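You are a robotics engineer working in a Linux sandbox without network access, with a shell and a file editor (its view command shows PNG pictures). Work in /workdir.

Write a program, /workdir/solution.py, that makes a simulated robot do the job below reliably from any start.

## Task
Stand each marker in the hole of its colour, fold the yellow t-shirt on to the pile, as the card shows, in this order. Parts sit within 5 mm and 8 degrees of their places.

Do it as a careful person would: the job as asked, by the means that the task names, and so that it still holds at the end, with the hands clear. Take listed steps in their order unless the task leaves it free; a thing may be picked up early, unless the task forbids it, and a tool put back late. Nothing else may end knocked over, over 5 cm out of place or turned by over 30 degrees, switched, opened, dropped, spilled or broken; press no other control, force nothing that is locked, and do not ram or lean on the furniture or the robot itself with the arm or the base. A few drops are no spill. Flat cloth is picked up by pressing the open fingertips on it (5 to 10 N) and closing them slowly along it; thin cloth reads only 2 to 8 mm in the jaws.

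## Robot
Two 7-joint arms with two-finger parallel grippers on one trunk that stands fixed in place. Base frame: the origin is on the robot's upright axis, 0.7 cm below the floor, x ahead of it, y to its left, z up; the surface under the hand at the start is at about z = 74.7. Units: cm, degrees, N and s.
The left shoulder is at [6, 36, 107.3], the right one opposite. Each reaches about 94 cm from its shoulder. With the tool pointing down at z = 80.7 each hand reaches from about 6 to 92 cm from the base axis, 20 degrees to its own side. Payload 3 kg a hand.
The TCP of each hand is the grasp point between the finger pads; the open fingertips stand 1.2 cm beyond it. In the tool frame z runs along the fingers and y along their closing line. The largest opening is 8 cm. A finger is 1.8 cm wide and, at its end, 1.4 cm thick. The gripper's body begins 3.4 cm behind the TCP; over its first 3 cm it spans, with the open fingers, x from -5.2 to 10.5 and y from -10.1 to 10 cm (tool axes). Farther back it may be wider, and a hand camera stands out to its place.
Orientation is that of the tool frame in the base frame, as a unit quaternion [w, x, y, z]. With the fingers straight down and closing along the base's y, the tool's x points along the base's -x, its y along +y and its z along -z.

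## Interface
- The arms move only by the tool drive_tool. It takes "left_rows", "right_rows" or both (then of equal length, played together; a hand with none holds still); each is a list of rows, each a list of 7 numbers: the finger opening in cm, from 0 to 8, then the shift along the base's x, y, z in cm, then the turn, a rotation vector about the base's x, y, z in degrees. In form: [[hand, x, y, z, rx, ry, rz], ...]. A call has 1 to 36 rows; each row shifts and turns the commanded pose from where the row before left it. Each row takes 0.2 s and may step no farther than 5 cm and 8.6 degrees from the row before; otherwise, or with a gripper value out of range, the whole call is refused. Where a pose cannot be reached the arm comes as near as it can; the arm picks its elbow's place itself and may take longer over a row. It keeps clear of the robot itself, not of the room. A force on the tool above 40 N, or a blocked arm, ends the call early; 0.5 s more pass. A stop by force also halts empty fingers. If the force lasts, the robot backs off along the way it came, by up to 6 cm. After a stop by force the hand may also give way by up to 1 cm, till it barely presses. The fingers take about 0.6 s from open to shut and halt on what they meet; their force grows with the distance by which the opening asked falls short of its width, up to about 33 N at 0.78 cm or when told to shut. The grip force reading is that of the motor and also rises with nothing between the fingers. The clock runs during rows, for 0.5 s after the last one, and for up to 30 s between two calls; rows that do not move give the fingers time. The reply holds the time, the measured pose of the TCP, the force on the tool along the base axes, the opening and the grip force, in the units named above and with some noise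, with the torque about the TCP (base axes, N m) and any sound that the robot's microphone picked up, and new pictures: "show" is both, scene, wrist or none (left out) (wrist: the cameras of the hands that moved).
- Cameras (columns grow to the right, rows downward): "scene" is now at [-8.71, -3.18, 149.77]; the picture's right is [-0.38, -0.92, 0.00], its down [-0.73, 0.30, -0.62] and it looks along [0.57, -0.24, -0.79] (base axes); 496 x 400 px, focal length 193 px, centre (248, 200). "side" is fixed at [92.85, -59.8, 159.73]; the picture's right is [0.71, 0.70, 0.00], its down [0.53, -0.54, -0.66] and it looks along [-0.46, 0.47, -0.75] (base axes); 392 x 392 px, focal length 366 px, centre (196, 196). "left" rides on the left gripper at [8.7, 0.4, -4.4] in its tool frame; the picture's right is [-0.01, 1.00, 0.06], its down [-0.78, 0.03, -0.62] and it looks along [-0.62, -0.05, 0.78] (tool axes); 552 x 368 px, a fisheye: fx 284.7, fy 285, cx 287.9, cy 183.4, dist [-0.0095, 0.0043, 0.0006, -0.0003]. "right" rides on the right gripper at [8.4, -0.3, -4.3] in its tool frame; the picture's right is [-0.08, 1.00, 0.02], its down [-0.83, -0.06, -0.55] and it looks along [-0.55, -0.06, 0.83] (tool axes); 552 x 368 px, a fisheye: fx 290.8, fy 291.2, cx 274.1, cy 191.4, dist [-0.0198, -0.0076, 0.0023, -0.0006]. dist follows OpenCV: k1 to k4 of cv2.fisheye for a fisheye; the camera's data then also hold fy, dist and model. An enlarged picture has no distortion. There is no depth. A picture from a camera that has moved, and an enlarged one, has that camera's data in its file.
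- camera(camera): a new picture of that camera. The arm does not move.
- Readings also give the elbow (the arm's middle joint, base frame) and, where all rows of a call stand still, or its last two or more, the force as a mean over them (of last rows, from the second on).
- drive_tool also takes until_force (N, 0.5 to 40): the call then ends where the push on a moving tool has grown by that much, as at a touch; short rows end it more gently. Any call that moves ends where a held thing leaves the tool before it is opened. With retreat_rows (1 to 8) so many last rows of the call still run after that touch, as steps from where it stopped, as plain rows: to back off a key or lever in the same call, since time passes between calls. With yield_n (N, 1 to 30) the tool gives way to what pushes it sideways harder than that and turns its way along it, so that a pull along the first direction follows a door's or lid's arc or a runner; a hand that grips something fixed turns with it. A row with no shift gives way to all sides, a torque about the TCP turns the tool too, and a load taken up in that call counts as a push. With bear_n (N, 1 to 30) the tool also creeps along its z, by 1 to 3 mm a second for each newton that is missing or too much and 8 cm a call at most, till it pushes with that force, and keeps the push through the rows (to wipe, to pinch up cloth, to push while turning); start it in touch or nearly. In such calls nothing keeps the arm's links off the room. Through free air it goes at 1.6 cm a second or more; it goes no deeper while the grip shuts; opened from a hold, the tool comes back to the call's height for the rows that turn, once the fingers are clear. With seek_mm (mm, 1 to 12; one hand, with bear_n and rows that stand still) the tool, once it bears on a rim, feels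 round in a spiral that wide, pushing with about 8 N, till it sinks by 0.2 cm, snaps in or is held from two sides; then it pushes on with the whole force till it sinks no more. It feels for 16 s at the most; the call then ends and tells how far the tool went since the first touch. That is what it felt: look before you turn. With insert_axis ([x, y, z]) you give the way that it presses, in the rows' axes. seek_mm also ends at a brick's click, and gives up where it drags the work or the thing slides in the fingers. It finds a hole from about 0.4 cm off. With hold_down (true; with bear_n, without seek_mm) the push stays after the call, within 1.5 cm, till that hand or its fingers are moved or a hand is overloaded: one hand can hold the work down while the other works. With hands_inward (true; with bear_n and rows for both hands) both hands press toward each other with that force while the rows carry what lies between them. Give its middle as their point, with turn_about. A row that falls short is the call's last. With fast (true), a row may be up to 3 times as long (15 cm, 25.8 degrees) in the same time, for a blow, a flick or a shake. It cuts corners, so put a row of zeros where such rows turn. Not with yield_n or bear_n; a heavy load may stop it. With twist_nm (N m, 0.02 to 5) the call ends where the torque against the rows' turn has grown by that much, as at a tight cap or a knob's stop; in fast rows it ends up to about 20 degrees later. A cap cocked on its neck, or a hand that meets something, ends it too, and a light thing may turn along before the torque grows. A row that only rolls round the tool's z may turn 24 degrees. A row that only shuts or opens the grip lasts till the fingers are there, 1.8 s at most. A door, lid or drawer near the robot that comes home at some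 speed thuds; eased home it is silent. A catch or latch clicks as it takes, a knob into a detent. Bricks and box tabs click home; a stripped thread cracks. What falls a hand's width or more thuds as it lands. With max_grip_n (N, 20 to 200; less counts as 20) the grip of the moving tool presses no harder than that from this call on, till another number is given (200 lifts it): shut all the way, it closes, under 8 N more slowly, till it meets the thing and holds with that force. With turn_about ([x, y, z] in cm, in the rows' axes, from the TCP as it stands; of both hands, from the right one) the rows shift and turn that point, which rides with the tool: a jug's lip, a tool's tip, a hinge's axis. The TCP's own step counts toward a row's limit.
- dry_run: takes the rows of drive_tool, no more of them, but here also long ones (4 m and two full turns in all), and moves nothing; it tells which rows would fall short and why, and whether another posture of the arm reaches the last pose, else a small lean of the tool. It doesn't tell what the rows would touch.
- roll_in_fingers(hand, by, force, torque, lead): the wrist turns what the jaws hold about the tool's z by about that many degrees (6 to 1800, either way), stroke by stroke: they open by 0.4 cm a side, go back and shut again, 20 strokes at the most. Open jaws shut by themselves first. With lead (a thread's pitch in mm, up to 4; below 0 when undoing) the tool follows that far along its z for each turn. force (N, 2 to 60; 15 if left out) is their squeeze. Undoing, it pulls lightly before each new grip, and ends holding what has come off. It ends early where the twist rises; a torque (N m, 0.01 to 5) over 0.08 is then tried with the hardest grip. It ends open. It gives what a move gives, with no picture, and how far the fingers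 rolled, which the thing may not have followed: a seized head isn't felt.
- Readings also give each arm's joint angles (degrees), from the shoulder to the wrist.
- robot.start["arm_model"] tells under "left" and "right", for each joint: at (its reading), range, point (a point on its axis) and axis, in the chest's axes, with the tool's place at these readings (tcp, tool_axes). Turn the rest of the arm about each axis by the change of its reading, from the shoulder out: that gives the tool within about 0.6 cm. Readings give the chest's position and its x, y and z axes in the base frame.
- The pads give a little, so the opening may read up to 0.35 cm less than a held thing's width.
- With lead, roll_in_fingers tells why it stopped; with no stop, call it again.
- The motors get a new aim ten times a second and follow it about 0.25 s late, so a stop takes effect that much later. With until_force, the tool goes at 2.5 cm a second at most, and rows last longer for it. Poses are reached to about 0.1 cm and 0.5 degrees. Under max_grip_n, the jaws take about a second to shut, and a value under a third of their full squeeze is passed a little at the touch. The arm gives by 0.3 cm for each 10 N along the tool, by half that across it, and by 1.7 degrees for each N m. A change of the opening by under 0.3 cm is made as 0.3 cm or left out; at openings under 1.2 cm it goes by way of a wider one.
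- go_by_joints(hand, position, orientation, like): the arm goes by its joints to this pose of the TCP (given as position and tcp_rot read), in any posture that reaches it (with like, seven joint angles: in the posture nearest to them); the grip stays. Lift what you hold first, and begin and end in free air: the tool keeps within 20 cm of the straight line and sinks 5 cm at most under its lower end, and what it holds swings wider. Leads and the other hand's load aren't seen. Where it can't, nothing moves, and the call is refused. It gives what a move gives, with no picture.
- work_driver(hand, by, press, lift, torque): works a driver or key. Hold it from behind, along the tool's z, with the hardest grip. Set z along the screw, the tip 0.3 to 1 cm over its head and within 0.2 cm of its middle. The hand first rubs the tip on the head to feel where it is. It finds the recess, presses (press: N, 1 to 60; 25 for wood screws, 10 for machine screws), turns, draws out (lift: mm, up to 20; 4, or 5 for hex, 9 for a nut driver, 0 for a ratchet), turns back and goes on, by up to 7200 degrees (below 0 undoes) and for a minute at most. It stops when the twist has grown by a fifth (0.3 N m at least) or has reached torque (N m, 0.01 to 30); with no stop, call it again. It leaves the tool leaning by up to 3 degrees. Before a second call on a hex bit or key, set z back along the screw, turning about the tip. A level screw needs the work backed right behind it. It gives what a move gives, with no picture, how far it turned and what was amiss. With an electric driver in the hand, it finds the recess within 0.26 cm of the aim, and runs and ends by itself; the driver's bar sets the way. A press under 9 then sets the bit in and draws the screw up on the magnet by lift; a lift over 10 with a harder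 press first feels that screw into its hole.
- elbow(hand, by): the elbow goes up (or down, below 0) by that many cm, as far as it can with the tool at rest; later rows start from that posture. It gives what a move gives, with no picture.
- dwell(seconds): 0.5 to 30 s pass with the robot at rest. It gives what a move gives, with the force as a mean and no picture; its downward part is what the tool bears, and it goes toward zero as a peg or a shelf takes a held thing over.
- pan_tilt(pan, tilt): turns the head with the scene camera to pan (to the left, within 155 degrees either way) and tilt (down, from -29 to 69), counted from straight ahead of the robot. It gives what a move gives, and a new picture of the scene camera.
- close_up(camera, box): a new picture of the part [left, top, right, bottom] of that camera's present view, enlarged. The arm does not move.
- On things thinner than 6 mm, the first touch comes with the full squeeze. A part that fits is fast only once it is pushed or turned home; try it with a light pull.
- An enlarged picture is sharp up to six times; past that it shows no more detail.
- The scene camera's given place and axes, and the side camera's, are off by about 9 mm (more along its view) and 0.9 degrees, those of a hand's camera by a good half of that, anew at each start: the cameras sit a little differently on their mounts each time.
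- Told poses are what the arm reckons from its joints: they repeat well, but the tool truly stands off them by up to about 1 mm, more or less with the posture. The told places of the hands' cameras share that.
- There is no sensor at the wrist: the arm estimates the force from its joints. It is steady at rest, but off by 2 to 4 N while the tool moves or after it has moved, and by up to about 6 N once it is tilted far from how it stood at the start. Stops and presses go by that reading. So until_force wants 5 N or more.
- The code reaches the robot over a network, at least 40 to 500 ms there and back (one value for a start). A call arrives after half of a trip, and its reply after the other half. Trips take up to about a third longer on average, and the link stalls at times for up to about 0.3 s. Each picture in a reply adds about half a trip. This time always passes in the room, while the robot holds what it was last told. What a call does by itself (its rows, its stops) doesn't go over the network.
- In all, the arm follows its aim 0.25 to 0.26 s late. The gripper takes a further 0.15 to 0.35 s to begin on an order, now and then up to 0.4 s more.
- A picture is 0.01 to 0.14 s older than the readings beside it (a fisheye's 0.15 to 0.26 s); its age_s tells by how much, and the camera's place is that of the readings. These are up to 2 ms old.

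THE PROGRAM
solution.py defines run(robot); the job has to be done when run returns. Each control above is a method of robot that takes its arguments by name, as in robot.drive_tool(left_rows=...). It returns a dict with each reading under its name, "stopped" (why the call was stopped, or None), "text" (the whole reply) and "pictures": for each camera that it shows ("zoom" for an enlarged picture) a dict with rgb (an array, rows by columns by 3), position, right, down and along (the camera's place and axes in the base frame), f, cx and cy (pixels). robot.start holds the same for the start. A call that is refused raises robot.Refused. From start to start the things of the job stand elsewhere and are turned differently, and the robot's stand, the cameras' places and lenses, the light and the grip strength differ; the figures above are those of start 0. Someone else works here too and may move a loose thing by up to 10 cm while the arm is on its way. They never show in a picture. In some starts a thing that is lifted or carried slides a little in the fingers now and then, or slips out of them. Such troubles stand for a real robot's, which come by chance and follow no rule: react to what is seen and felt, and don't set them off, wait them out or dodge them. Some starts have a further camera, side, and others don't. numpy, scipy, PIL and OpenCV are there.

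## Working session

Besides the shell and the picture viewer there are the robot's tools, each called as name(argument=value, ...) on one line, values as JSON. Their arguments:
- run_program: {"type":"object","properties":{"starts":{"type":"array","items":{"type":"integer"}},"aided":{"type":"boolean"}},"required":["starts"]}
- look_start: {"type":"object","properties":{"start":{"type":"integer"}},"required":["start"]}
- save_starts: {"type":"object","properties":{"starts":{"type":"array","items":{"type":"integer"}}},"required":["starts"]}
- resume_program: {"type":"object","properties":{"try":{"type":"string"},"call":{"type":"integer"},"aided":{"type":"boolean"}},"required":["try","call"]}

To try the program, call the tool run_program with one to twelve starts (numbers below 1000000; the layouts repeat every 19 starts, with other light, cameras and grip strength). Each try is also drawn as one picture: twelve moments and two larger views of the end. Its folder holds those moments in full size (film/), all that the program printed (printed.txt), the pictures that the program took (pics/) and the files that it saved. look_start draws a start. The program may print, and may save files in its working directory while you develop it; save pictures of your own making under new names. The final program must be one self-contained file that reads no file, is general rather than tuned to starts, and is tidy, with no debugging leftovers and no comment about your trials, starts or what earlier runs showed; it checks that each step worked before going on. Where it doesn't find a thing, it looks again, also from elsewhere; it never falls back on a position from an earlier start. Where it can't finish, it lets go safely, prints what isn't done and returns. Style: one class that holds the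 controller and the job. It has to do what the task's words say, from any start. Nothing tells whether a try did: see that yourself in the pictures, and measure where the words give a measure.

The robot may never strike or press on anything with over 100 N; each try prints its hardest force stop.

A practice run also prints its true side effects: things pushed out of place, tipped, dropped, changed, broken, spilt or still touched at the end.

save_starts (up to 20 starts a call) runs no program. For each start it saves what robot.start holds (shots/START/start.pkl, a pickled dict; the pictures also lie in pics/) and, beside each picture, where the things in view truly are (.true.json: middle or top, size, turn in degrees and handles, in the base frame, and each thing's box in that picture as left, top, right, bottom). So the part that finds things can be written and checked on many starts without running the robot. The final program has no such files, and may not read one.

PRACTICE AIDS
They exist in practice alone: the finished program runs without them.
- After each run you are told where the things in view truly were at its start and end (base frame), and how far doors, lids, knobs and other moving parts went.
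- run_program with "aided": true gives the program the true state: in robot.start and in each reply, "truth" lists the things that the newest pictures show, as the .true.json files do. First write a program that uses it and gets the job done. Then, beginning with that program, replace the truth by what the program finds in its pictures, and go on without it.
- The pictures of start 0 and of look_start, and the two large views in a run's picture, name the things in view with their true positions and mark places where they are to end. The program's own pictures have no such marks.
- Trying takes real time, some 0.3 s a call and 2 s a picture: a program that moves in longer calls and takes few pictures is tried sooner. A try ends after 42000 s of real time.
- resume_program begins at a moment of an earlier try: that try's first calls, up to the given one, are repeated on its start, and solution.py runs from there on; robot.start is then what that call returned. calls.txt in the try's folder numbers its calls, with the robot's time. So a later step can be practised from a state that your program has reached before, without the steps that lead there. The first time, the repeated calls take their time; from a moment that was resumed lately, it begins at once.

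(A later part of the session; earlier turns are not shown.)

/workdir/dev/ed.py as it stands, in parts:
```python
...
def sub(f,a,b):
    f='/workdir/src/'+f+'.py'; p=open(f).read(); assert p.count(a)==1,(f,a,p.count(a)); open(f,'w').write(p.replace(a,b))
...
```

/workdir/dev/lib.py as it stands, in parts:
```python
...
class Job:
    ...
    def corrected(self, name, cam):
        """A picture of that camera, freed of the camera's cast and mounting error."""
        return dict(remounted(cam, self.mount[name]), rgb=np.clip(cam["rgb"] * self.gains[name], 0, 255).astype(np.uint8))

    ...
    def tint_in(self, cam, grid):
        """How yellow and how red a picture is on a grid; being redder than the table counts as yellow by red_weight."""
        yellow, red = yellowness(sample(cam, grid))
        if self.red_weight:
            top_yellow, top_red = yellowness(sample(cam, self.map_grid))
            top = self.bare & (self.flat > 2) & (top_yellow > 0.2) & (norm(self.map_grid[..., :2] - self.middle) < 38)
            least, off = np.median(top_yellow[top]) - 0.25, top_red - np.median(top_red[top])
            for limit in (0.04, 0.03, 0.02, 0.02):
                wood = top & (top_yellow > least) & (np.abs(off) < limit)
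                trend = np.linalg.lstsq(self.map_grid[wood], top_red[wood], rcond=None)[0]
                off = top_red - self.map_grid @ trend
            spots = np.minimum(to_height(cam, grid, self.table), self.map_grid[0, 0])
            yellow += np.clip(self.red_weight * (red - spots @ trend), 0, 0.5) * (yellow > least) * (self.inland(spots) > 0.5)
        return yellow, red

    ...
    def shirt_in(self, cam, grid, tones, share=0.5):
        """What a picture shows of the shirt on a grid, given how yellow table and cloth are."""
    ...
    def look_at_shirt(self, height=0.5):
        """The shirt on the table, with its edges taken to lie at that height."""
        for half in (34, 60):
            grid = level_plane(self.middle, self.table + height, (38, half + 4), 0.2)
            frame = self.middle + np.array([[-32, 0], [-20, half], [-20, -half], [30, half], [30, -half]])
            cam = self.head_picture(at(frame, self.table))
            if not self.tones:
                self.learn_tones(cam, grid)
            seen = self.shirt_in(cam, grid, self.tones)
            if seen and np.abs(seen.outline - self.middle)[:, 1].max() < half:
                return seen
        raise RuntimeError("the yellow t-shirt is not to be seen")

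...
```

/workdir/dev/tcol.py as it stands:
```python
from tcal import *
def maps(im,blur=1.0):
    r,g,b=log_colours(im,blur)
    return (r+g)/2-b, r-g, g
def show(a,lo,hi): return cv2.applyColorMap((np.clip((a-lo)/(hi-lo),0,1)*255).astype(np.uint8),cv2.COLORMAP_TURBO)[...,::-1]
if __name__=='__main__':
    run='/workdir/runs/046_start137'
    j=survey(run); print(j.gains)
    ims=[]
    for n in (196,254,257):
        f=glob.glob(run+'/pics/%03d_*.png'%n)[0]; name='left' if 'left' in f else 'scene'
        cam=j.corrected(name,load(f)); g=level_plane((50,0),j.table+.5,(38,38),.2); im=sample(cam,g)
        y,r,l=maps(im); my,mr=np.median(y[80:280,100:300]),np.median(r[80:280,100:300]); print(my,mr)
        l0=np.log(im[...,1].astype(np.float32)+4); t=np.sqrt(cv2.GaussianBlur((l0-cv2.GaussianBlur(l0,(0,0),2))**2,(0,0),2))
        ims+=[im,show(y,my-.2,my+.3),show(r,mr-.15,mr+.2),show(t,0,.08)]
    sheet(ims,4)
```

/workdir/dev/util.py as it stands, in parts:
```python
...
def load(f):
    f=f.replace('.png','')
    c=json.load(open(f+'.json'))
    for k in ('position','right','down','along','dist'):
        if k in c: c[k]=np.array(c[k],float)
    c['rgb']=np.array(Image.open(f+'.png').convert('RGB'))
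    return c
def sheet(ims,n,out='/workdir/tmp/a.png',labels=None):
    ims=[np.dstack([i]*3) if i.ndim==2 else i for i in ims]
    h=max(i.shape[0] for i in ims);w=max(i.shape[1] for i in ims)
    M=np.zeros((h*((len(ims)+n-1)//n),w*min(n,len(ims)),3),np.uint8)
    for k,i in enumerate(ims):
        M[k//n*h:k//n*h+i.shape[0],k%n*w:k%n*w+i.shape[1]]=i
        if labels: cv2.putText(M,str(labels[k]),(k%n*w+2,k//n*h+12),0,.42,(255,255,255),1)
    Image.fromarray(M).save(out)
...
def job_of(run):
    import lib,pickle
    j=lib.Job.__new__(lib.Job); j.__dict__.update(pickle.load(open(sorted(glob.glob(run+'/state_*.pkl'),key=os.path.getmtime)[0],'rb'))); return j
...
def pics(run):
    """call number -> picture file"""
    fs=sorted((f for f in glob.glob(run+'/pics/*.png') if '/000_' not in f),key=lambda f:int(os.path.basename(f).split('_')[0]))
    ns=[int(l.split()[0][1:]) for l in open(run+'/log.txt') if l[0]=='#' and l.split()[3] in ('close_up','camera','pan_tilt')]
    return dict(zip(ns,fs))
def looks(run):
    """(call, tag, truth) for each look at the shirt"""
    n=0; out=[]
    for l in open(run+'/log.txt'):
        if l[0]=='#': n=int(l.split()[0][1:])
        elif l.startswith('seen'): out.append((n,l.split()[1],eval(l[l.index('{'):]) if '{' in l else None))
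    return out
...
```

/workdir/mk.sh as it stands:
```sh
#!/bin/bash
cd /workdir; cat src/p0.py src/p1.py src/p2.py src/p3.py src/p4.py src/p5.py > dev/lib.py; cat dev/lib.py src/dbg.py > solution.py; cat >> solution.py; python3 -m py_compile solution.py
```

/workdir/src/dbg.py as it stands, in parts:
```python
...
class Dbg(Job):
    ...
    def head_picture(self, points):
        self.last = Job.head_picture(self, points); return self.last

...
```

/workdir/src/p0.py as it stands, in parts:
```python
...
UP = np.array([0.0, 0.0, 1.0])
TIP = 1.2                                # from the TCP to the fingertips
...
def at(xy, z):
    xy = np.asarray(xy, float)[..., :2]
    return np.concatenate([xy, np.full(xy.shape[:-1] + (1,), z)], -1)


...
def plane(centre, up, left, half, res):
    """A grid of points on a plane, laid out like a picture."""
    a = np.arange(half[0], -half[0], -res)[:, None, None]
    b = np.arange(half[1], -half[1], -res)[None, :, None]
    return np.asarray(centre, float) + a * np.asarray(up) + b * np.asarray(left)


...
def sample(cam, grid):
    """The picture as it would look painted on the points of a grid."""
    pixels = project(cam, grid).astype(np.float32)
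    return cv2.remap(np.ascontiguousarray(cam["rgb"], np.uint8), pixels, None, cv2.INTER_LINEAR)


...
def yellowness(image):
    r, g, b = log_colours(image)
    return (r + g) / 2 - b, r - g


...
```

```bash
cd /workdir; cat src/p2.py; sed -n 240,286p src/p4.py
```

```text
class Job:
    """The controller and the job."""

    def __init__(self, robot):
        self.robot = robot
        self.now = dict(robot.start)
        self.aim = {h: pose(np.zeros(3), grip=self.gap(h)) for h in HANDS}
        for hand in HANDS:
            self.aim[hand] = self.measured(hand)
        self.gains = {name: white_gains(cam["rgb"]) for name, cam in robot.start["pictures"].items()}
        self.mount = {}
        self.table = 74.2
        self.tones = self.dropped_at = self.pile_home = None
        self.misses = self.red_weight = 0
        self.chance = np.random.default_rng(0)

    # -------------------------------------------------------------- moving

    def gap(self, hand):
        return float(np.clip(self.now[hand + "_finger_gap"], 0, 8))

    def measured(self, hand):
        w, x, y, z = self.now[hand + "_tcp_rot"]
        turn = Rotation.from_quat([x, y, z, w]).as_matrix() * [-1, 1, -1]
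        yaw, tilt, roll = Rotation.from_matrix(turn).as_euler("ZYX", degrees=True)
        aim = self.aim[hand]
        return pose(self.now[hand + "_position"], near(yaw, aim[3]), tilt, roll, aim[6])

    def changed(self, hand, shift=(0, 0, 0), **parts):
        """The hand's present aim, shifted and with some of its parts replaced."""
        new = self.aim[hand].copy()
        new[:3] += shift
        for name, value in parts.items():
            new[("x", "y", "z", "yaw", "tilt", "roll", "grip").index(name)] = value
        return new

    def move(self, ways, step=4.8, rest=0, skips=4, **options):
        """Drives one hand or both through lists of poses, in step with each other.

        step is the longest shift in a row: one number, or one for each pose.
        Rows that are out of reach on the way are skipped, a few times at most.
        Returns whether the hands came to the last poses.
        """
        ways = {h: np.atleast_2d(w) for h, w in ways.items()}
        track = {h: [self.aim[h]] for h in ways}
        legs = len(next(iter(ways.values())))
        for i, longest in enumerate(np.broadcast_to(step, legs)):
            change = {h: ways[h][i] - track[h][-1] for h in ways}
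            count = max(max(norm(c[:3]) / longest, abs(c[6]) / longest / 1.5,
                            np.hypot(abs(c[3]) + abs(c[5]), c[4]) / 8) for c in change.values())
            for hand in ways:
                rows = max(1, int(np.ceil(count - 1e-6)))
                track[hand] += list(np.linspace(track[hand][-1], ways[hand][i], rows + 1)[1:])
        track = {h: np.array(t + t[-1:] * rest) for h, t in track.items()}
        rows = {}
        for hand in ways:
            part = track[hand][:37]
            turns = Rotation.from_euler("ZYX", part[:, 3:6], degrees=True)
            rows[hand + "_rows"] = np.column_stack([
                np.clip(part[1:, 6], 0, 8), np.diff(part[:, :3], axis=0),
                (turns[1:] * turns[:-1].inv()).as_rotvec(degrees=True)]).tolist()
        self.now.update(self.robot.drive_tool(**rows, **options))
        self.aim.update({h: t[:37][-1].copy() for h, t in track.items()})
        stopped, pressing = bool(self.now["stopped"]), "bear_n" in options
        arrived = all(self.is_at(h, self.aim[h]) for h in ways)
        if stopped or pressing or not arrived:
            self.aim.update({h: self.measured(h) for h in ways})
        onward = 37
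        if not (arrived or pressing):
            onward = 3 + int(sum(norm((t[:37] - self.measured(h))[:, :6]) for h, t in track.items()).argmin())
            skips -= 1
            if skips >= 0 and "the other arm" in self.now["text"]:
                self.raise_elbows()
        if not stopped and skips >= 0 and len(next(iter(track.values()))) > onward:
            return self.move({h: t[onward:] for h, t in track.items()}, np.max(step), 0, skips, **options)
        return not stopped and (arrived or pressing)

    def raise_elbows(self):
        for hand in HANDS:
            if abs(self.now[hand + "_joint angles"][2]) > 15:
                with suppress(self.robot.Refused):
                    self.now.update(self.robot.elbow(hand=hand, by=15))

    def is_at(self, hand, goal):
        off = self.measured(hand) - goal
        return norm(off[:3]) < 1.0 and np.abs(off[3:6]).max() < 5

    def trim(self, goals, within=0.12):
        """Removes what is left between the measured poses and the goals."""
        for _ in range(3):
            off = {h: g - self.measured(h) for h, g in goals.items()}
            if all(norm(o[:3]) < within and np.abs(o[3:6]).max() < 1.2 for o in off.values()):
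                break
            if any(norm(o[:3]) > 4 for o in off.values()):
                return False
            for hand in goals:
                self.aim[hand] = self.measured(hand)
            if not self.move(goals, step=2, rest=1):
                return False
        return all(norm((g - self.measured(h))[:3]) < 3 * within for h, g in goals.items())

    def travel(self, goals, clear=17.0, **options):
        """Goes to the goals by way of a height at which nothing stands."""
        ways = {}
        for hand, goal in goals.items():
            if norm((self.measured(hand) - self.aim[hand])[:3]) > 0.25:
                self.aim[hand][:3] = self.measured(hand)[:3]
            up, over = self.aim[hand].copy(), np.array(goal)
            up[2], over[2] = (max(z, self.table + clear) for z in (up[2], over[2]))
            ways[hand] = [up, over, goal + pose(min(3.2, over[2] - goal[2]) * UP), goal]
        return self.move(ways, step=(4.8, 4.8, 3.5, 0.8), **options)

    def parked(self, hand):
        return pose([30, 48 * SIDE[hand], 120], grip=8)

    def lift(self, hand):
        return self.aim[hand][2] > self.table + 16 or self.move(
            {hand: reaching(hand, self.changed(hand, z=self.table + 20))}, skips=1)

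    def park(self, *hands):
        """Takes hands out of the head camera's sight; one that is hemmed in goes last."""
        goals = {h: self.parked(h) for h in hands or HANDS}
        goals = {h: g for h, g in goals.items() if norm(g - self.aim[h]) > 1}
        if goals:
            self.travel(goals, skips=0)
        hemmed_in = [h for h in goals if not self.lift(h)]
        for hand in sorted(goals, key=hemmed_in.count):
            self.lift(hand)
            twist = (np.abs(self.now[hand + "_joint angles"])[[0, 2, 4]] * [1, 3, 1]).max()
            if (twist > 45 or not self.is_at(hand, goals[hand])) and not self.unwind(hand, goals[hand]):
                self.travel({hand: goals[hand]})

    def unwind(self, hand, goal):
        """Goes to a pose in free air by the joints, into a posture with the elbow up."""
        x, y, z, w = Rotation.from_matrix(tool_axes(goal[3:6])).as_quat()
        wrist = goal[:3] - 20 * tool_axes(goal[3:6])[:, 2]
        swing = -SIDE[hand] * bearing(wrist[:2] - [6, 36 * SIDE[hand]])
        spin = swing + SIDE[hand] * goal[3]
        bend = goal[4] * np.sin(np.radians(spin))
        easy = [swing, 10, 0, 115, float(bend), 70, float(np.clip(spin - 0.4 * bend, -200, 110))]
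        try:
            self.now.update(self.robot.go_by_joints(
                hand=hand, position=goal[:3].tolist(), orientation=[w, x, y, z], like=easy))
        except self.robot.Refused:
            return False
        self.aim[hand][:6] = goal[:6]
        self.aim[hand] = self.measured(hand)
        return self.is_at(hand, goal)

    # ------------------------------------------------------------- looking

    def corrected(self, name, cam):
        """A picture of that camera, freed of the camera's cast and mounting error."""
        return dict(remounted(cam, self.mount[name]), rgb=np.clip(cam["rgb"] * self.gains[name], 0, 255).astype(np.uint8))

    def hand_picture(self, hand):
        return self.corrected(hand, self.robot.camera(camera=hand)["pictures"][hand])

    def head_picture(self, points):
        """An enlarged picture of the head camera that holds all these points."""
        size = np.array(self.head["rgb"].shape[1::-1], float)
        pixels = project(remounted(self.head, self.mount["scene"]), np.reshape(points, (-1, 3)))
        low, high = pixels.min(0), pixels.max(0)
        half = size / 2 * np.clip(((high - low) / size).max(), 1 / 7, 1)
        middle = np.clip((low + high) / 2, half, size - half)
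        box = np.round([*(middle - half), *(middle + half)]).astype(int).tolist()
        return self.corrected("scene", self.robot.close_up(camera="scene", box=box)["pictures"]["zoom"])

    def head_picture_of(self, centre, half):
        return self.head_picture(centre + half * at(np.vstack([np.eye(2), -np.eye(2)]), 0))

    def viewpoint(self, target, distance, yaw, tilt):
        """The pose from which a hand's camera sees the target clear of the fingers."""
        sight = np.array([-np.sin(np.radians(27)), 0, np.cos(np.radians(27))])
        point = target - tool_axes([yaw, tilt, 0]) @ (HAND_CAMERA + distance * sight)
        return pose(point, yaw, tilt, grip=8)

    def find_boards(self):
        """Rough places of the pile and of the markers' board."""
        for pan, tilt in ((0, 48), (-20, 52), (20, 52), (0, 38)):
            self.head = self.robot.pan_tilt(pan=pan, tilt=tilt)["pictures"]["scene"]
            grid = level_plane((55, 0), self.table + 2, (30, 85), 0.4)
            r, g, b = log_colours(sample(self.corrected("scene", self.head), grid), 0.5)
            blue = blobs(pile_mask(r, g, b, 98.5), 500)
            if not blue:
                continue
            pile = grid[ndimage.binary_fill_holes(blue[0])].mean(0)
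            score = (norm(grid - pile) > 40).astype(float)
            for tint, share, size, power in ((np.minimum(g - r, g - b), 99.9, 70, 0.3),
                                             (np.minimum(b - r, 2 * (b - g)), 99.9, 70, 0.3), (b - g, 96, 45, 1.0)):
                tint = tint - ndimage.median_filter(tint[::4, ::4], 31).repeat(4, 0).repeat(4, 1)[:len(r), :r.shape[1]]
                mask = tint > np.percentile(tint[norm(grid - pile) > 25], share)
                score *= ndimage.uniform_filter(mask.astype(float), size).clip(0) ** power
            if score.max() > 0.005:
                score = ndimage.gaussian_filter(score, 5)
                return pile[:2], grid.reshape(-1, 3)[score.argmax(), :2] + [3, 0]
        raise RuntimeError("the pile and the markers' board are not to be seen")

    def survey(self):
        """Looks at both boards from several sides, to learn how the cameras sit."""
        self.park()
        self.mount = {name: np.zeros(6) for name in HANDS + ("scene",)}
        self.pile_spot, self.board_spot = self.find_boards()
        spots = {"left": at(self.pile_spot, self.table + 4), "right": at(self.board_spot, self.table + 1)}
        from_head = {h: self.head_picture_of(spots[h], 21) for h in HANDS}
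        views = {h: [] for h in HANDS}
        for yaw, tilt in ((0, 32), (-65, 10), (0, -8), (80, -5), (130, 25)):
            goals = {h: self.viewpoint(spots[h], 34, -SIDE[h] * yaw, tilt) for h in HANDS}
            self.move(goals, rest=3)
            for hand in HANDS:
                views[hand].append((hand, self.hand_picture(hand)))
        self.calibrate({h: views[h] + [("scene", from_head[h])] for h in HANDS}, spots)
        self.park()
        self.map_table()
        self.feel_table()

    def calibrate(self, views, spots):
        """Finds the mounting errors with which all pictures agree, above all on the stand's holes, and places these."""
        names, groups = list(self.mount), [views[h] for h in ("left", "right", "right")]
        spread = np.tile([0.01, 0.01, 0.01, 0.5, 0.5, 0.5], 3)
        tracks = [track_features([c for _, c in views[h]], level_plane(spots[h], spots[h][2], (22, 20), 0.1)) for h in HANDS]
        if min(seen.shape[1] for _, seen in tracks) < 6:
            raise RuntimeError("the cameras do not show the same things")
        tracks.append(self.track_rings([c for _, c in views["right"]]))

        def solve(errors):
            mount = dict(zip(names, (errors * spread).reshape(3, 6)))
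            return [triangulate([remounted(c, mount[n]) for n, c in group], *track) for group, track in zip(groups, tracks)]

        def misfit(errors, weights):
            return np.concatenate([(miss * w[:, None]).ravel() / 0.003 for (_, miss), w in zip(solve(errors), weights)] + [errors])

        errors = np.zeros(18)
        for limit in (0.03, 0.015, 0.008, 0.005, 0.004, 0.004):
            weights = [trust * np.exp(-(norm(miss).max(0) / limit / trust) ** 2) for trust, (_, miss) in zip((1, 1, 3), solve(errors))]
            errors = optimize.least_squares(misfit, errors, args=(weights,), max_nfev=4).x
        if weights[2].max() < 1:
            raise RuntimeError("the pictures do not agree on where the stand is")
        self.mount = dict(zip(names, (errors * spread).reshape(3, 6)))
        holes = solve(errors)[2][0]
        top = np.average(holes[:, 2], weights=weights[2])
        self.holes, self.table = dict(zip(COLOURS, at(holes, top))), top - STAND_HEIGHT

    def inland(self, points):
        """How far points lie beyond the table's near edge."""
        return (points[..., :2] - self.table_edge) @ heading(self.table_angle)

    def map_table(self):
        """Maps the bare top of the table, and the room that the shirt has on it."""
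        middle = (self.pile_spot + self.board_spot) / 2
        grid = level_plane((55, middle[1] - 15), self.table, (42, 68), 0.4)
        cam = self.head_picture(at([[30, middle[1] + 48], [30, middle[1] - 72], [90, middle[1]],
                                    [16, middle[1]]], self.table))
        image = sample(cam, grid)
        g = log_colours(image)[1]
        yellow, red = yellowness(image)
        between = (np.abs(grid[..., 0] - 57) < 18) & (np.abs(grid[..., 1] - middle[1]) < 24)
        yellow, red = yellow - np.median(yellow[between]), red - np.median(red[between])

        best = (-np.inf, None, None)
        starts = at(np.column_stack([np.arange(16, 42, 0.3), np.zeros(87)]), 0)[:, None, :2]
        for angle in np.arange(-14, 14.1, 0.5):
            ahead, along = axes(angle)
            lines = starts + np.arange(-24, 28)[:, None] * along
            drop = grid_values(grid, g, lines + 0.8 * ahead) - grid_values(grid, g, lines - 0.8 * ahead)
            drop = np.percentile(drop, 25, axis=1)
            drop *= np.median(grid_values(grid, g, lines + 2 * ahead), axis=1) > np.median(g[between]) - 0.6
            if drop.max() > best[0]:
                best = (drop.max(), angle, starts[drop.argmax(), 0])
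        _, self.table_angle, self.table_edge = best
        on_top = self.inland(grid) > 0

        bare = (yellow > -0.17) & (yellow < 0.16) & (np.abs(red) < 0.1)
        self.bare = morph(morph(bare, cv2.MORPH_CLOSE, 1), cv2.MORPH_OPEN, 3) & on_top
        from_board, from_pile = (norm(grid[..., :2] - spot) for spot in (self.board_spot, self.pile_spot))
        self.board, self.tall = np.zeros_like(on_top), np.zeros_like(on_top)
        for board in blobs(morph(yellow < -0.17, cv2.MORPH_OPEN, 2) & on_top & (from_board < 18), 500)[:1]:
            self.board = hull_of(board)
        strokes = cv2.morphologyEx(log_colours(image, 0.5)[1], cv2.MORPH_BLACKHAT, np.ones((9, 9), np.uint8)) > 0.15
        strokes &= (grid[..., 0] > 72) & (from_board > 22) & (from_pile > 20) & morph(yellow < 0.1, cv2.MORPH_ERODE, 2)
        for text in blobs(morph(morph(strokes, cv2.MORPH_CLOSE, 7), cv2.MORPH_OPEN, 1), 150):
            self.tall |= morph(hull_of(text), cv2.MORPH_DILATE, 4)
        self.map_grid, self.on_top = grid, on_top

    def feel_table(self):
        """Finds the table's height with the fingertips."""
        grid = self.map_grid
        cost = norm(grid[..., :2] - (self.board_spot + [0, -22])) + 100 * (signed_distance(self.bare, 0.4) < 11)
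        spot = grid.reshape(-1, 3)[cost.argmin()]
        self.travel({"right": pose(at(spot, self.table + TIP + 1.5), grip=3)}, rest=2)
        self.move({"right": self.changed("right", -4.5 * UP)}, step=0.15, until_force=6)
        if not self.now["stopped"]:
            raise RuntimeError("the table is not where the cameras show it")
        self.move({"right": self.aim["right"]}, rest=6, bear_n=6)
        self.table = self.measured("right")[2] - TIP
        self.park("right")
        return all(0.08 < self.gap(h) < 2.5 for h in hands)

    def can_pinch(self, hand, grasp):
        return self.pinch_cost(hand, grasp, *grasp[3:5]) < 20

    def come_to(self, grasps):
        """Sets the fingers down, with no arm's shoulder joint turned round."""
        self.travel(grasps)
        for hand, grasp in grasps.items():
            if abs(self.now[hand + "_joint angles"][0]) > 100:
                above = reaching(hand, self.changed(hand, z=self.table + 30))
                self.move({hand: above}, skips=0)
                self.unwind(hand, above)
                self.travel({hand: grasp})
        return all(norm((g - self.aim[h])[:2]) < 1 and self.aim[h][2] - g[2] < 2.5 for h, g in grasps.items())

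    def pinch(self, grasps):
        """Presses the open fingers on the cloth and shuts them; lets go unless all hold."""
        if not all(self.can_pinch(h, g) for h, g in grasps.items()):
            return False
        if self.come_to(grasps) and self.gather(grasps):
            return True
        self.let_go(grasps)
        return False

    def gather(self, hands):
        """Closes the pressed fingers slowly along the cloth; a hand that stays empty tries once more, wider."""
        openings = {h: self.aim[h][6] for h in hands}
        for again in (False, True):
            if again:
                self.move({h: [self.changed(h, UP), self.changed(h, UP, grip=o), self.changed(h, 0.3 * UP, grip=o)]
                           for h, o in openings.items()}, step=1)
            drop = max(self.aim[h][2] - self.table - TIP - grid_values(self.map_grid, self.heights, [self.aim[h]])[0]
                       for h in openings)
            rest = int(np.clip(3.2 + 3 * drop, 4, 14))
            ways = {h: [self.aim[h]] * rest + [self.changed(h, grip=grip) for grip in (*np.linspace(o, 1.3, 5)[1:], 0)]
                    for h, o in openings.items()}
            if not self.move(ways, bear_n=7) or max(self.gap(h) for h in ways) > 1.2:
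                self.move({h: self.changed(h, grip=0) for h in ways})
            openings = {h: min(o + 1.6, 8) for h, o in openings.items() if not self.holds([h])}
            if not openings:
                return True
        return False

    def carry(self, way, step=3.5):
        """Takes the cloth through a list of poses of one hand or both."""
        arrived = self.move({h: [goals[h] for goals in way] for h in way[0]}, step=step)
```

```bash
cd /workdir; cat dev/util.py dev/tcol2.py dev/ed.py; cat src/dbg.py
```

```text
import json,glob,sys,os
import numpy as np, cv2
from PIL import Image
def load(f):
    f=f.replace('.png','')
    c=json.load(open(f+'.json'))
    for k in ('position','right','down','along','dist'):
        if k in c: c[k]=np.array(c[k],float)
    c['rgb']=np.array(Image.open(f+'.png').convert('RGB'))
    return c
def sheet(ims,n,out='/workdir/tmp/a.png',labels=None):
    ims=[np.dstack([i]*3) if i.ndim==2 else i for i in ims]
    h=max(i.shape[0] for i in ims);w=max(i.shape[1] for i in ims)
    M=np.zeros((h*((len(ims)+n-1)//n),w*min(n,len(ims)),3),np.uint8)
    for k,i in enumerate(ims):
        M[k//n*h:k//n*h+i.shape[0],k%n*w:k%n*w+i.shape[1]]=i
        if labels: cv2.putText(M,str(labels[k]),(k%n*w+2,k//n*h+12),0,.42,(255,255,255),1)
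    Image.fromarray(M).save(out)
def offline(run):
    """Job after the survey, rebuilt from a run's pictures."""
    import lib,pickle
    from lib import at,remounted,HANDS
    fs=[f for f in sorted(glob.glob(run+'/pics/*.png')) if '/000_' not in f]
    P=[load(f) for f in fs[:19]]
    j=lib.Job.__new__(lib.Job); j.mount={n:np.zeros(6) for n in HANDS+('scene',)}; j.table=74.2
    class R:
        def pan_tilt(s,**k): return {'pictures':{'scene':P.pop(0)}}
        def close_up(s,**k): return {'pictures':{'zoom':P.pop(0)}}
        def camera(s,camera): return {'pictures':{camera:P.pop(0)}}
    j.robot=R(); j.park=j.move=j.travel=j.feel_table=lambda *a,**k:True
    while P[1]['rgb'].shape==P[0]['rgb'].shape and abs(P[1]['f']-P[0]['f'])<1: P.pop(0)
    keep=P[2]
    j.survey(); P[:]=[keep]
    return j
def job_of(run):
    import lib,pickle
    j=lib.Job.__new__(lib.Job); j.__dict__.update(pickle.load(open(sorted(glob.glob(run+'/state_*.pkl'),key=os.path.getmtime)[0],'rb'))); return j
def draw_lay(im,g,lay,col):
    import lib
    for f in lib.flaps(lay): cv2.polylines(im,[np.round(lib.grid_pixels(g,f)).astype(np.int32)],True,col,1)
def pics(run):
    """call number -> picture file"""
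    fs=sorted((f for f in glob.glob(run+'/pics/*.png') if '/000_' not in f),key=lambda f:int(os.path.basename(f).split('_')[0]))
    ns=[int(l.split()[0][1:]) for l in open(run+'/log.txt') if l[0]=='#' and l.split()[3] in ('close_up','camera','pan_tilt')]
    return dict(zip(ns,fs))
def looks(run):
    """(call, tag, truth) for each look at the shirt"""
    n=0; out=[]
    for l in open(run+'/log.txt'):
        if l[0]=='#': n=int(l.split()[0][1:])
        elif l.startswith('seen'): out.append((n,l.split()[1],eval(l[l.index('{'):]) if '{' in l else None))
    return out
def seen_at(run,n,height=0.5,j=None):
    import lib
    j=j or job_of(run); cam=lib.remounted(load(pics(run)[n]),j.mount['scene'])
    g=lib.level_plane(j.middle,j.table+height,(38,38),0.2); s=j.shirt_in(cam,g,j.tones)
    if s: s.cam=cam
    return j,s
from tcol import *
def first(run):
    f='/workdir/tmp/first_'+os.path.basename(run)+'.pkl'
    fs=sorted((f for f in glob.glob(run+'/pics/*.png') if '/000_' not in f),key=lambda f:int(os.path.basename(f).split('_')[0]))
    k=next(i for i,x in enumerate(fs) if i>15 and 'left' in x)
    z=next(x for x in fs[k:] if 'zoom' in x)
    if os.path.exists(f):
        j=lib.Job.__new__(lib.Job); j.__dict__.update(pickle.load(open(f,'rb')))
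    else:
        j=survey(run)
        j.pile=j.pile_in(j.corrected('left',load(fs[k])),j.pile_spot); j.pile_spot=j.pile.middle; j.map_room()
        pickle.dump({k:v for k,v in j.__dict__.items() if k not in('robot','groups','views') and not callable(v)},open(f,'wb'))
    return j,j.corrected('scene',load(z))
if __name__=='__main__':
  for run in sys.argv[1:]:
    try:
        j,cam=first(run)
    except Exception as e: print(run,'ERR',repr(e)); continue
    g=level_plane(j.middle,j.table+.5,(38,38),.2); out=[]
    for j.red_weight in (0,8,-8):
        t=j.tones_in(cam,g); s=j.shirt_in(cam,g,t); free=(grid_values(j.map_grid,j.flat,g)>2)&(norm(g[...,:2]-j.middle)<30); out.append('%.2f %.2f (%4d) c%.2f'%(t[0],t[1]-t[0],s.area if s else 0,np.ptp(np.percentile(j.tint_in(cam,g)[0][free],[45,95]))))
    j.learn_tones(cam,g); print(os.path.basename(run),j.red_weight,' | '.join(out),flush=True)
import re
def sub(f,a,b):
    f='/workdir/src/'+f+'.py'; p=open(f).read(); assert p.count(a)==1,(f,a,p.count(a)); open(f,'w').write(p.replace(a,b))
def subdef(f,name,new):
    f='/workdir/src/'+f+'.py'; p=open(f).read(); m=re.search(r'^( *)def '+name+r'\(.*?(?=\n\n+\1(def |# -|[A-Z#])|\Z)',p,re.S|re.M); assert m,name
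    rest=p[m.end():]
    if not new: open(f,'w').write((p[:m.start()]+rest.lstrip('\n')).rstrip('\n')+'\n'); return
    open(f,'w').write(p[:m.start()]+new.strip('\n')+('\n' if not rest else '')+rest)


import time, pickle, json, sys
np.set_printoptions(precision=2, suppress=True, linewidth=200)
import os
START = int(os.getcwd().split("start")[-1]) if "start" in os.getcwd() else 0
V = SimpleNamespace(cap=1e9, off=None)
class Cap(BaseException): pass
LOG = open("log.txt", "w")
def log(*a):
    print(*a, file=LOG, flush=True)


class Spy:
    def __init__(self, robot):
        self._r = robot; self.start = robot.start; self.Refused = robot.Refused
        self.n = 0; self.t0 = time.time(); self.truth = robot.start.get("truth", []); self.t = 0

    def __getattr__(self, name):
        f = getattr(self._r, name)
        def call(**kw):
            r = f(**kw); self.n += 1
            if r.get("pictures") and "truth" in r:
                self.truth = r["truth"]
            who = []; fr = sys._getframe(1)
            while fr and len(who) < 3:
                if fr.f_code.co_name not in ("move", "<listcomp>", "<dictcomp>"): who.append(fr.f_code.co_name)
                fr = fr.f_back
            self.t = r.get("t", self.t)
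            hs = [h for h in HANDS if h + "_rows" in kw or kw.get("hand") == h]
            log(f"#{self.n} t={self.t} real={time.time()-self.t0:.0f} {name} {'<'.join(who)}",
                *[f"{h[0]}{r[h+'_position']} F{r[h+'_force']} gap{r[h+'_finger_gap']} q{np.round(r[h+'_joint angles']).astype(int).tolist()}" for h in hs],
                ("STOP " + r["stopped"][:150]) if r.get("stopped") else "")
            tx = r.get("text", "")
            if "short" in tx or "near" in tx or "limit" in tx: log("   TEXT", " | ".join(l for l in tx.split("\n") if not l.startswith(("left_", "right_", "chest", "head", "t:")))[:500])
            return r
        return call

    def thing(self, name="yellow t-shirt"):
        return next((t for t in self.truth if t["name"] == name), None)


def save(name, im):
    cv2.imwrite(name + ".png", im[..., ::-1] if im.ndim == 3 else im.astype(np.uint8) * (255 if im.dtype == bool else 1))


def dump(job, tag=""):
    d = {k: v for k, v in job.__dict__.items() if k not in ("robot", "now", "views", "im", "imgrid", "last") and not callable(v)}
    pickle.dump(d, open(f"state_{job.robot.n}{tag}.pkl", "wb"))


def restore(robot, blob):
    import zlib, base64
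    spy = Spy(robot)
    if "left_position" not in spy.start:
        spy.start = {**spy.start, **spy.dwell(seconds=0.5)}
    j = Dbg(spy)
    j.__dict__.update(pickle.loads(zlib.decompress(base64.b85decode(blob))))
    for h in HANDS: j.aim[h] = j.measured(h)
    return j


_fit = fit_lay
def fit_lay(outline, folded):
    r = _fit(outline, folded); log("fit", folded, r[0], round(r[1], 3)); return r


_box = box_around
def box_around(*a):
    r = _box(*a); log("box", r.middle, np.array([r.angle, r.length, r.width])); return r


class Dbg(Job):
    def look_at_shirt(self, height=0.5):
        s = Job.look_at_shirt(self, height); t = self.robot.thing(); tag = sys._getframe(1).f_code.co_name
        if tag == "spread_shirt" and time.time() - self.robot.t0 > V.cap + 500 * (s.area > 1150): raise Cap()
        log("seen", tag, round(s.area), s.face_up, t)
        im = sample(self.last, s.grid)
        for i, c in enumerate(t.get('own_corners', []) + [t['neck']] if t and 'neck' in t else []):
            cv2.circle(im, tuple(grid_pixels(s.grid, np.array(c)).round().astype(int).tolist()), 2, [(255,0,0),(255,0,0),(0,0,255),(0,0,255),(0,255,0)][i], -1)
        for p in grid_pixels(s.grid, s.outline[::5]).round().astype(int): im[p[1], p[0]] = 255
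        self.im, self.imgrid, self.imname = im, s.grid, f'v{self.robot.n:03d}_{tag}'
        save(self.imname, im); dump(self)
        return s

    def shirt_from_above(self, centre, height, *a):
        s = Job.shirt_from_above(self, centre, height, *a); tag = sys._getframe(1).f_code.co_name; log("above", tag, round(s.area), s.face_up, self.robot.thing())
        im = sample(self.last, s.grid)
        for p in grid_pixels(s.grid, s.outline[::5]).round().astype(int): im[p[1], p[0]] = 255
        c = self.pile.middle + np.array([[1, 1], [1, -1], [-1, -1], [-1, 1]]) * [self.pile.length / 2, self.pile.width / 2] @ axes(self.pile.angle)
        cv2.polylines(im, [grid_pixels(s.grid, c).round().astype(np.int32)], True, (255, 0, 0), 1)
        if tag == "square_up": log("edges", np.array([[e.most, e.main, e.where] for e in edges_beyond(s.outline, self.pile)]).round(1).tolist())
        self.im, self.imgrid, self.imname = im, s.grid, f'v{self.robot.n:03d}_{tag}'
        save(self.imname, im); dump(self)
        return s

    def square_up(self, slack):
        r = Job.square_up(self, slack); log("FLAWS", r); return r

    def slide_pile(self, *a, **k):
        r = Job.slide_pile(self, *a, **k); log("SLID", r, a, self.pile.middle, self.pile.angle, self.robot.thing("shirt board")); return r

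    def slide_board(self, *a):
        log("DRAW", a[0].drawn, a[0].end, "from", self.pile.middle, self.pile.angle, self.robot.thing("shirt board")); return Job.slide_board(self, *a)

    def head_picture(self, points):
        self.last = Job.head_picture(self, points); return self.last

    def look_at_hanging(self, hands):
        r = Job.look_at_hanging(self, hands); t = self.robot.thing(); log("hanging", r.face_up, r.by_hem, round(r.length, 1), round(self.span(), 1), t and np.array([self.aim[hands[0]][2] - c[2] for c in t["own_corners"]]))
        save(f'v{self.robot.n:03d}_hang', sample(self.last, plane(r.grid[140, 100], UP, (0, 1, 0), (28, 28), 0.2))); return r

    def put_down(self):
        log("PUT_DOWN", sys.exc_info()[1]); Job.put_down(self)

    def pinch(self, grasps):
        r = Job.pinch(self, grasps); log("pinch", r, grasps, [self.gap(h) for h in grasps])
        for g in grasps.values():
            a, b = grid_pixels(self.imgrid, g[:2] + np.outer([-.5, .5], g[6] * heading(g[3] + 90))).round().astype(int).tolist()
            cv2.line(self.im, a, b, (0, 255, 255) if r else (255, 0, 255), 2)
        save(self.imname, self.im)
        return r

    def snap(self, hands=HANDS):
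        save(f"s{self.robot.n:03d}", np.vstack([cv2.resize(self.hand_picture(h)["rgb"], (380, 253), interpolation=cv2.INTER_AREA) for h in hands]))

    def hand_picture(self, hand):
        self.last = Job.hand_picture(self, hand); return self.last

    def look_at_pile(self):
        Job.look_at_pile(self); log("pile", self.pile, "middle", self.middle)

    def top(self, tag="top"):
        cam = self.from_above(self.pile_spot); g = level_plane(self.pile_spot, self.table + 6, (19, 19), .1, self.pile.angle)
        im = sample(cam, g); log(tag, self.robot.thing())
        c = self.pile_spot + np.array([[1, 1], [1, -1], [-1, -1], [-1, 1]]) * [self.pile.length / 2, self.pile.width / 2] @ axes(self.pile.angle)
        cv2.polylines(im, [grid_pixels(g, c).round().astype(np.int32)], True, (255, 0, 0), 1)
        save(f'v{self.robot.n:03d}_{tag}', im); self.park()


def guarded(j, f):
    import traceback
    try: f()
    except (Exception, Cap) as e:
        log(traceback.format_exc()); print("EXC", repr(e))


def _stroke(self, *a):
    r = Job.stroke(self, *a); log("   stroke", a, round(float(r.cost), 1), r.poses[0]); return r
Dbg.stroke = _stroke
```

```bash
cd /workdir/dev; cat > e1.py <<'E'
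from ed import *
sub('p4','''            top_yellow, top_red = yellowness(sample(cam, self.map_grid))
''','''            hanging = np.ptp(grid[..., 2]) > 1   # then the cloth hides too much of the table
            top_yellow, top_red = yellowness(sample(self.table_picture if hanging else cam, self.map_grid))
''')
sub('p4','''            cam = self.head_picture(at(frame, self.table))
            if not self.tones''','''            cam = self.table_picture = self.head_picture(at(frame, self.table))
            if not self.tones''')
E
PYTHONPATH=. python3 e1.py; cd ..; ./mk.sh </dev/null; cd dev; cat > thang.py <<'E'
from tcol import *
run='/workdir/runs/047_start137'
j=job_of(run); P=pics(run); ims=[]; print(j.tones,j.red_weight)
L=[n for n,_,_ in looks(run)]
for n in (222,233,244,307,317,334):
    j.table_picture=j.corrected('scene',load(P[max(l for l in L if l<n)]))
    cam=j.corrected('scene',load(P[n])); top=at(j.middle,j.table+46)
    grid = plane(top - (28 + TIP) * UP, UP, (0, 1, 0), (28, 20), 0.2)
    s=j.shirt_in(cam,grid,j.tones); im=sample(cam,grid); y,r=yellowness(im)
    print(n,s.yellow[20:35, 60:140].mean(),s.mask[40:170, 40:160].mean(), s.picture[110:210, 60:140].sum() * 0.2 ** 2)
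    ims+=[im,show(r,.2,.5),show(j.tint_in(cam,grid)[0],.6,1.5),s.mask.astype(np.uint8)*255]
sheet([ims[4*k+i] for i in range(4) for k in range(6)],6)
E
python3 thang.py
```

```text
(np.float32(0.80600774), np.float32(1.3980179)) 8
222 1.0 1.0 0.0
233 1.0 1.0 0.0
244 1.0 1.0 0.0
307 1.0 1.0 70.92000000000002
317 1.0 1.0 0.0
334 1.0 1.0 0.0
```

View /workdir/tmp/a.png

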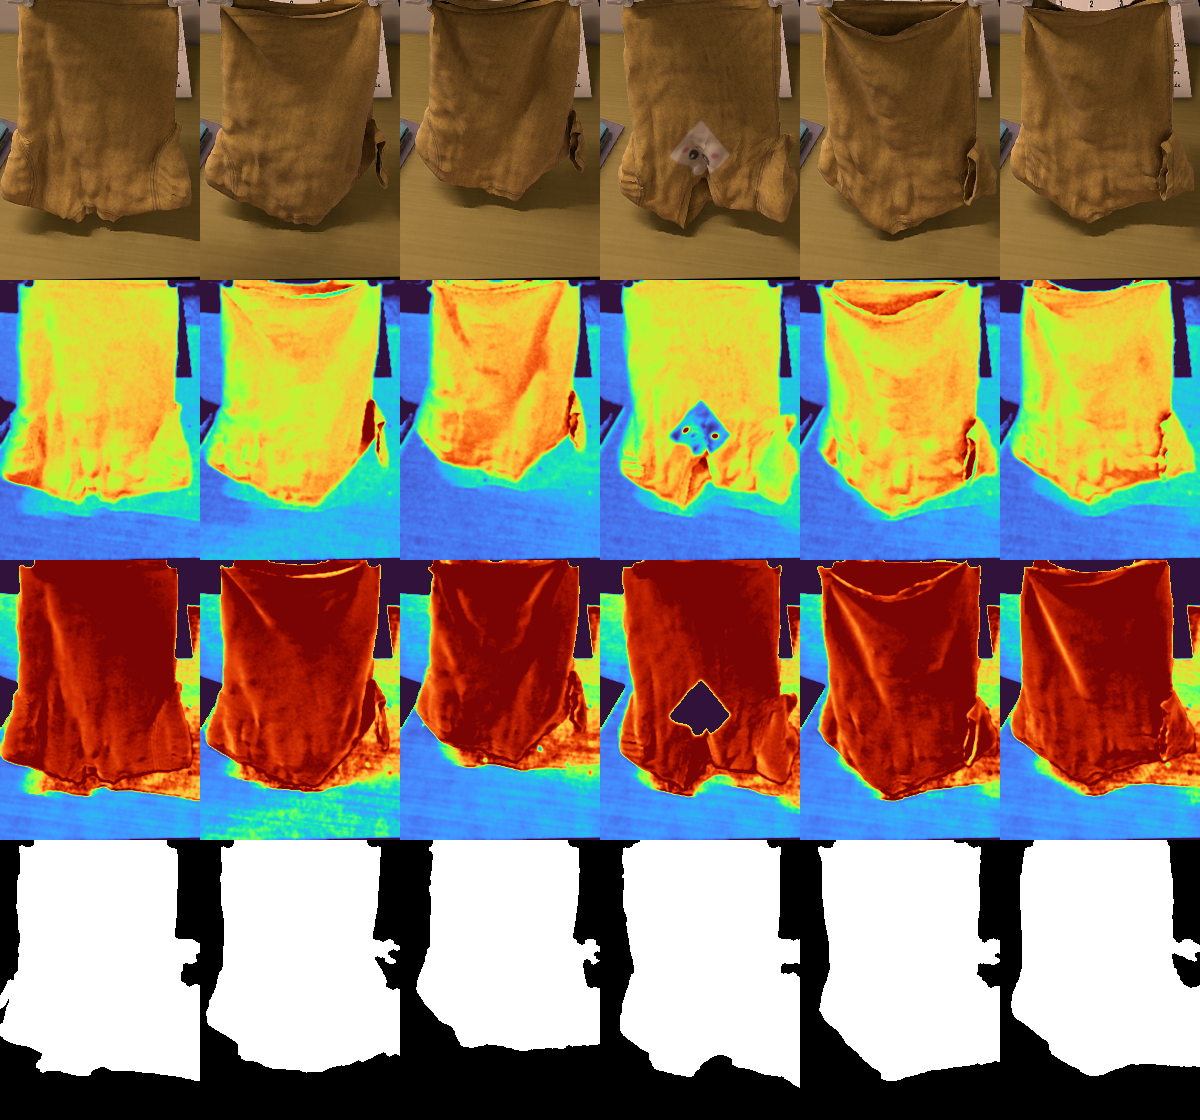

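```bash
cd /workdir; for r in runs/047_*; do echo $r $(grep '^#' $r/log.txt | tail -1 | cut -d' ' -f1-3) $(tail -n 3 $r/printed.txt | head -c 100); done; for r in runs/046_*; do echo $r $(tail -n1 $r/calls.txt | cut -c1-60) $(stat -c %y $r/printed.txt | cut -c12-19) $(stat -c %y $r/pics/001* | head -1| cut -c12-19); done
```

```text
runs/047_start137 #349 t=1115.8 real=5836 EXC Cap()
runs/047_start140 #308 t=870.5 real=4502 Done.
runs/047_start500 #429 t=1174.0 real=5508 EXC Cap()
runs/047_start501 #324 t=1008.1 real=5384 EXC Cap()
runs/047_start502 #230 t=619.3 real=2697 Done.
runs/047_start506 #249 t=731.8 real=3893 Done.
runs/047_start509 #303 t=944.3 real=5289 EXC Cap()
runs/047_start510 #243 t=716.3 real=3101 Done.
runs/047_start511 #252 t=740.4 real=3332 Done.
runs/047_start514 #255 t=716.2 real=3367 Done.
runs/047_start529 #245 t=680.2 real=3234 Done.
runs/047_start567 #240 t=678.5 real=3038 Done.
runs/046_start131 447 1373.3 s drive_tool 08:16:55
runs/046_start132 235 622.5 s drive_tool 07:25:13
runs/046_start133 214 658.9 s drive_tool 07:27:18
runs/046_start134 420 1332.2 s drive_tool 08:23:45
runs/046_start135 206 611.5 s drive_tool 07:27:49
runs/046_start136 307 922.6 s drive_tool 07:50:23
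runs/046_start137 335 843.7 s close_up 07:47:26
runs/046_start138 255 703.3 s go_by_joints 07:31:14
runs/046_start139 249 691.9 s drive_tool 07:29:01
runs/046_start140 1519 1882.6 s close_up 07:15:43
runs/046_start141 213 533.1 s drive_tool 07:18:05
runs/046_start142 208 556.8 s drive_tool 07:22:17stat: cannot statx 'runs/046_start131/pics/001*': No such file or directory
stat: cannot statx 'runs/046_start132/pics/001*': No such file or directory
stat: cannot statx 'runs/046_start133/pics/001*': No such file or directory
stat: cannot statx 'runs/046_start134/pics/001*': No such file or directory
stat: cannot statx 'runs/046_start135/pics/001*': No such file or directory
stat: cannot statx 'runs/046_start136/pics/001*': No such file or directory
stat: cannot statx 'runs/046_start137/pics/001*': No such file or directory
stat: cannot statx 'runs/046_start138/pics/001*': No such file or directory
stat: cannot statx 'runs/046_start139/pics/001*': No such file or directory
stat: cannot statx 'runs/046_start140/pics/001*': No such file or directory
stat: cannot statx 'runs/046_start141/pics/001*': No such file or directory
stat: cannot statx 'runs/046_start142/pics/001*': No such file or directory
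```

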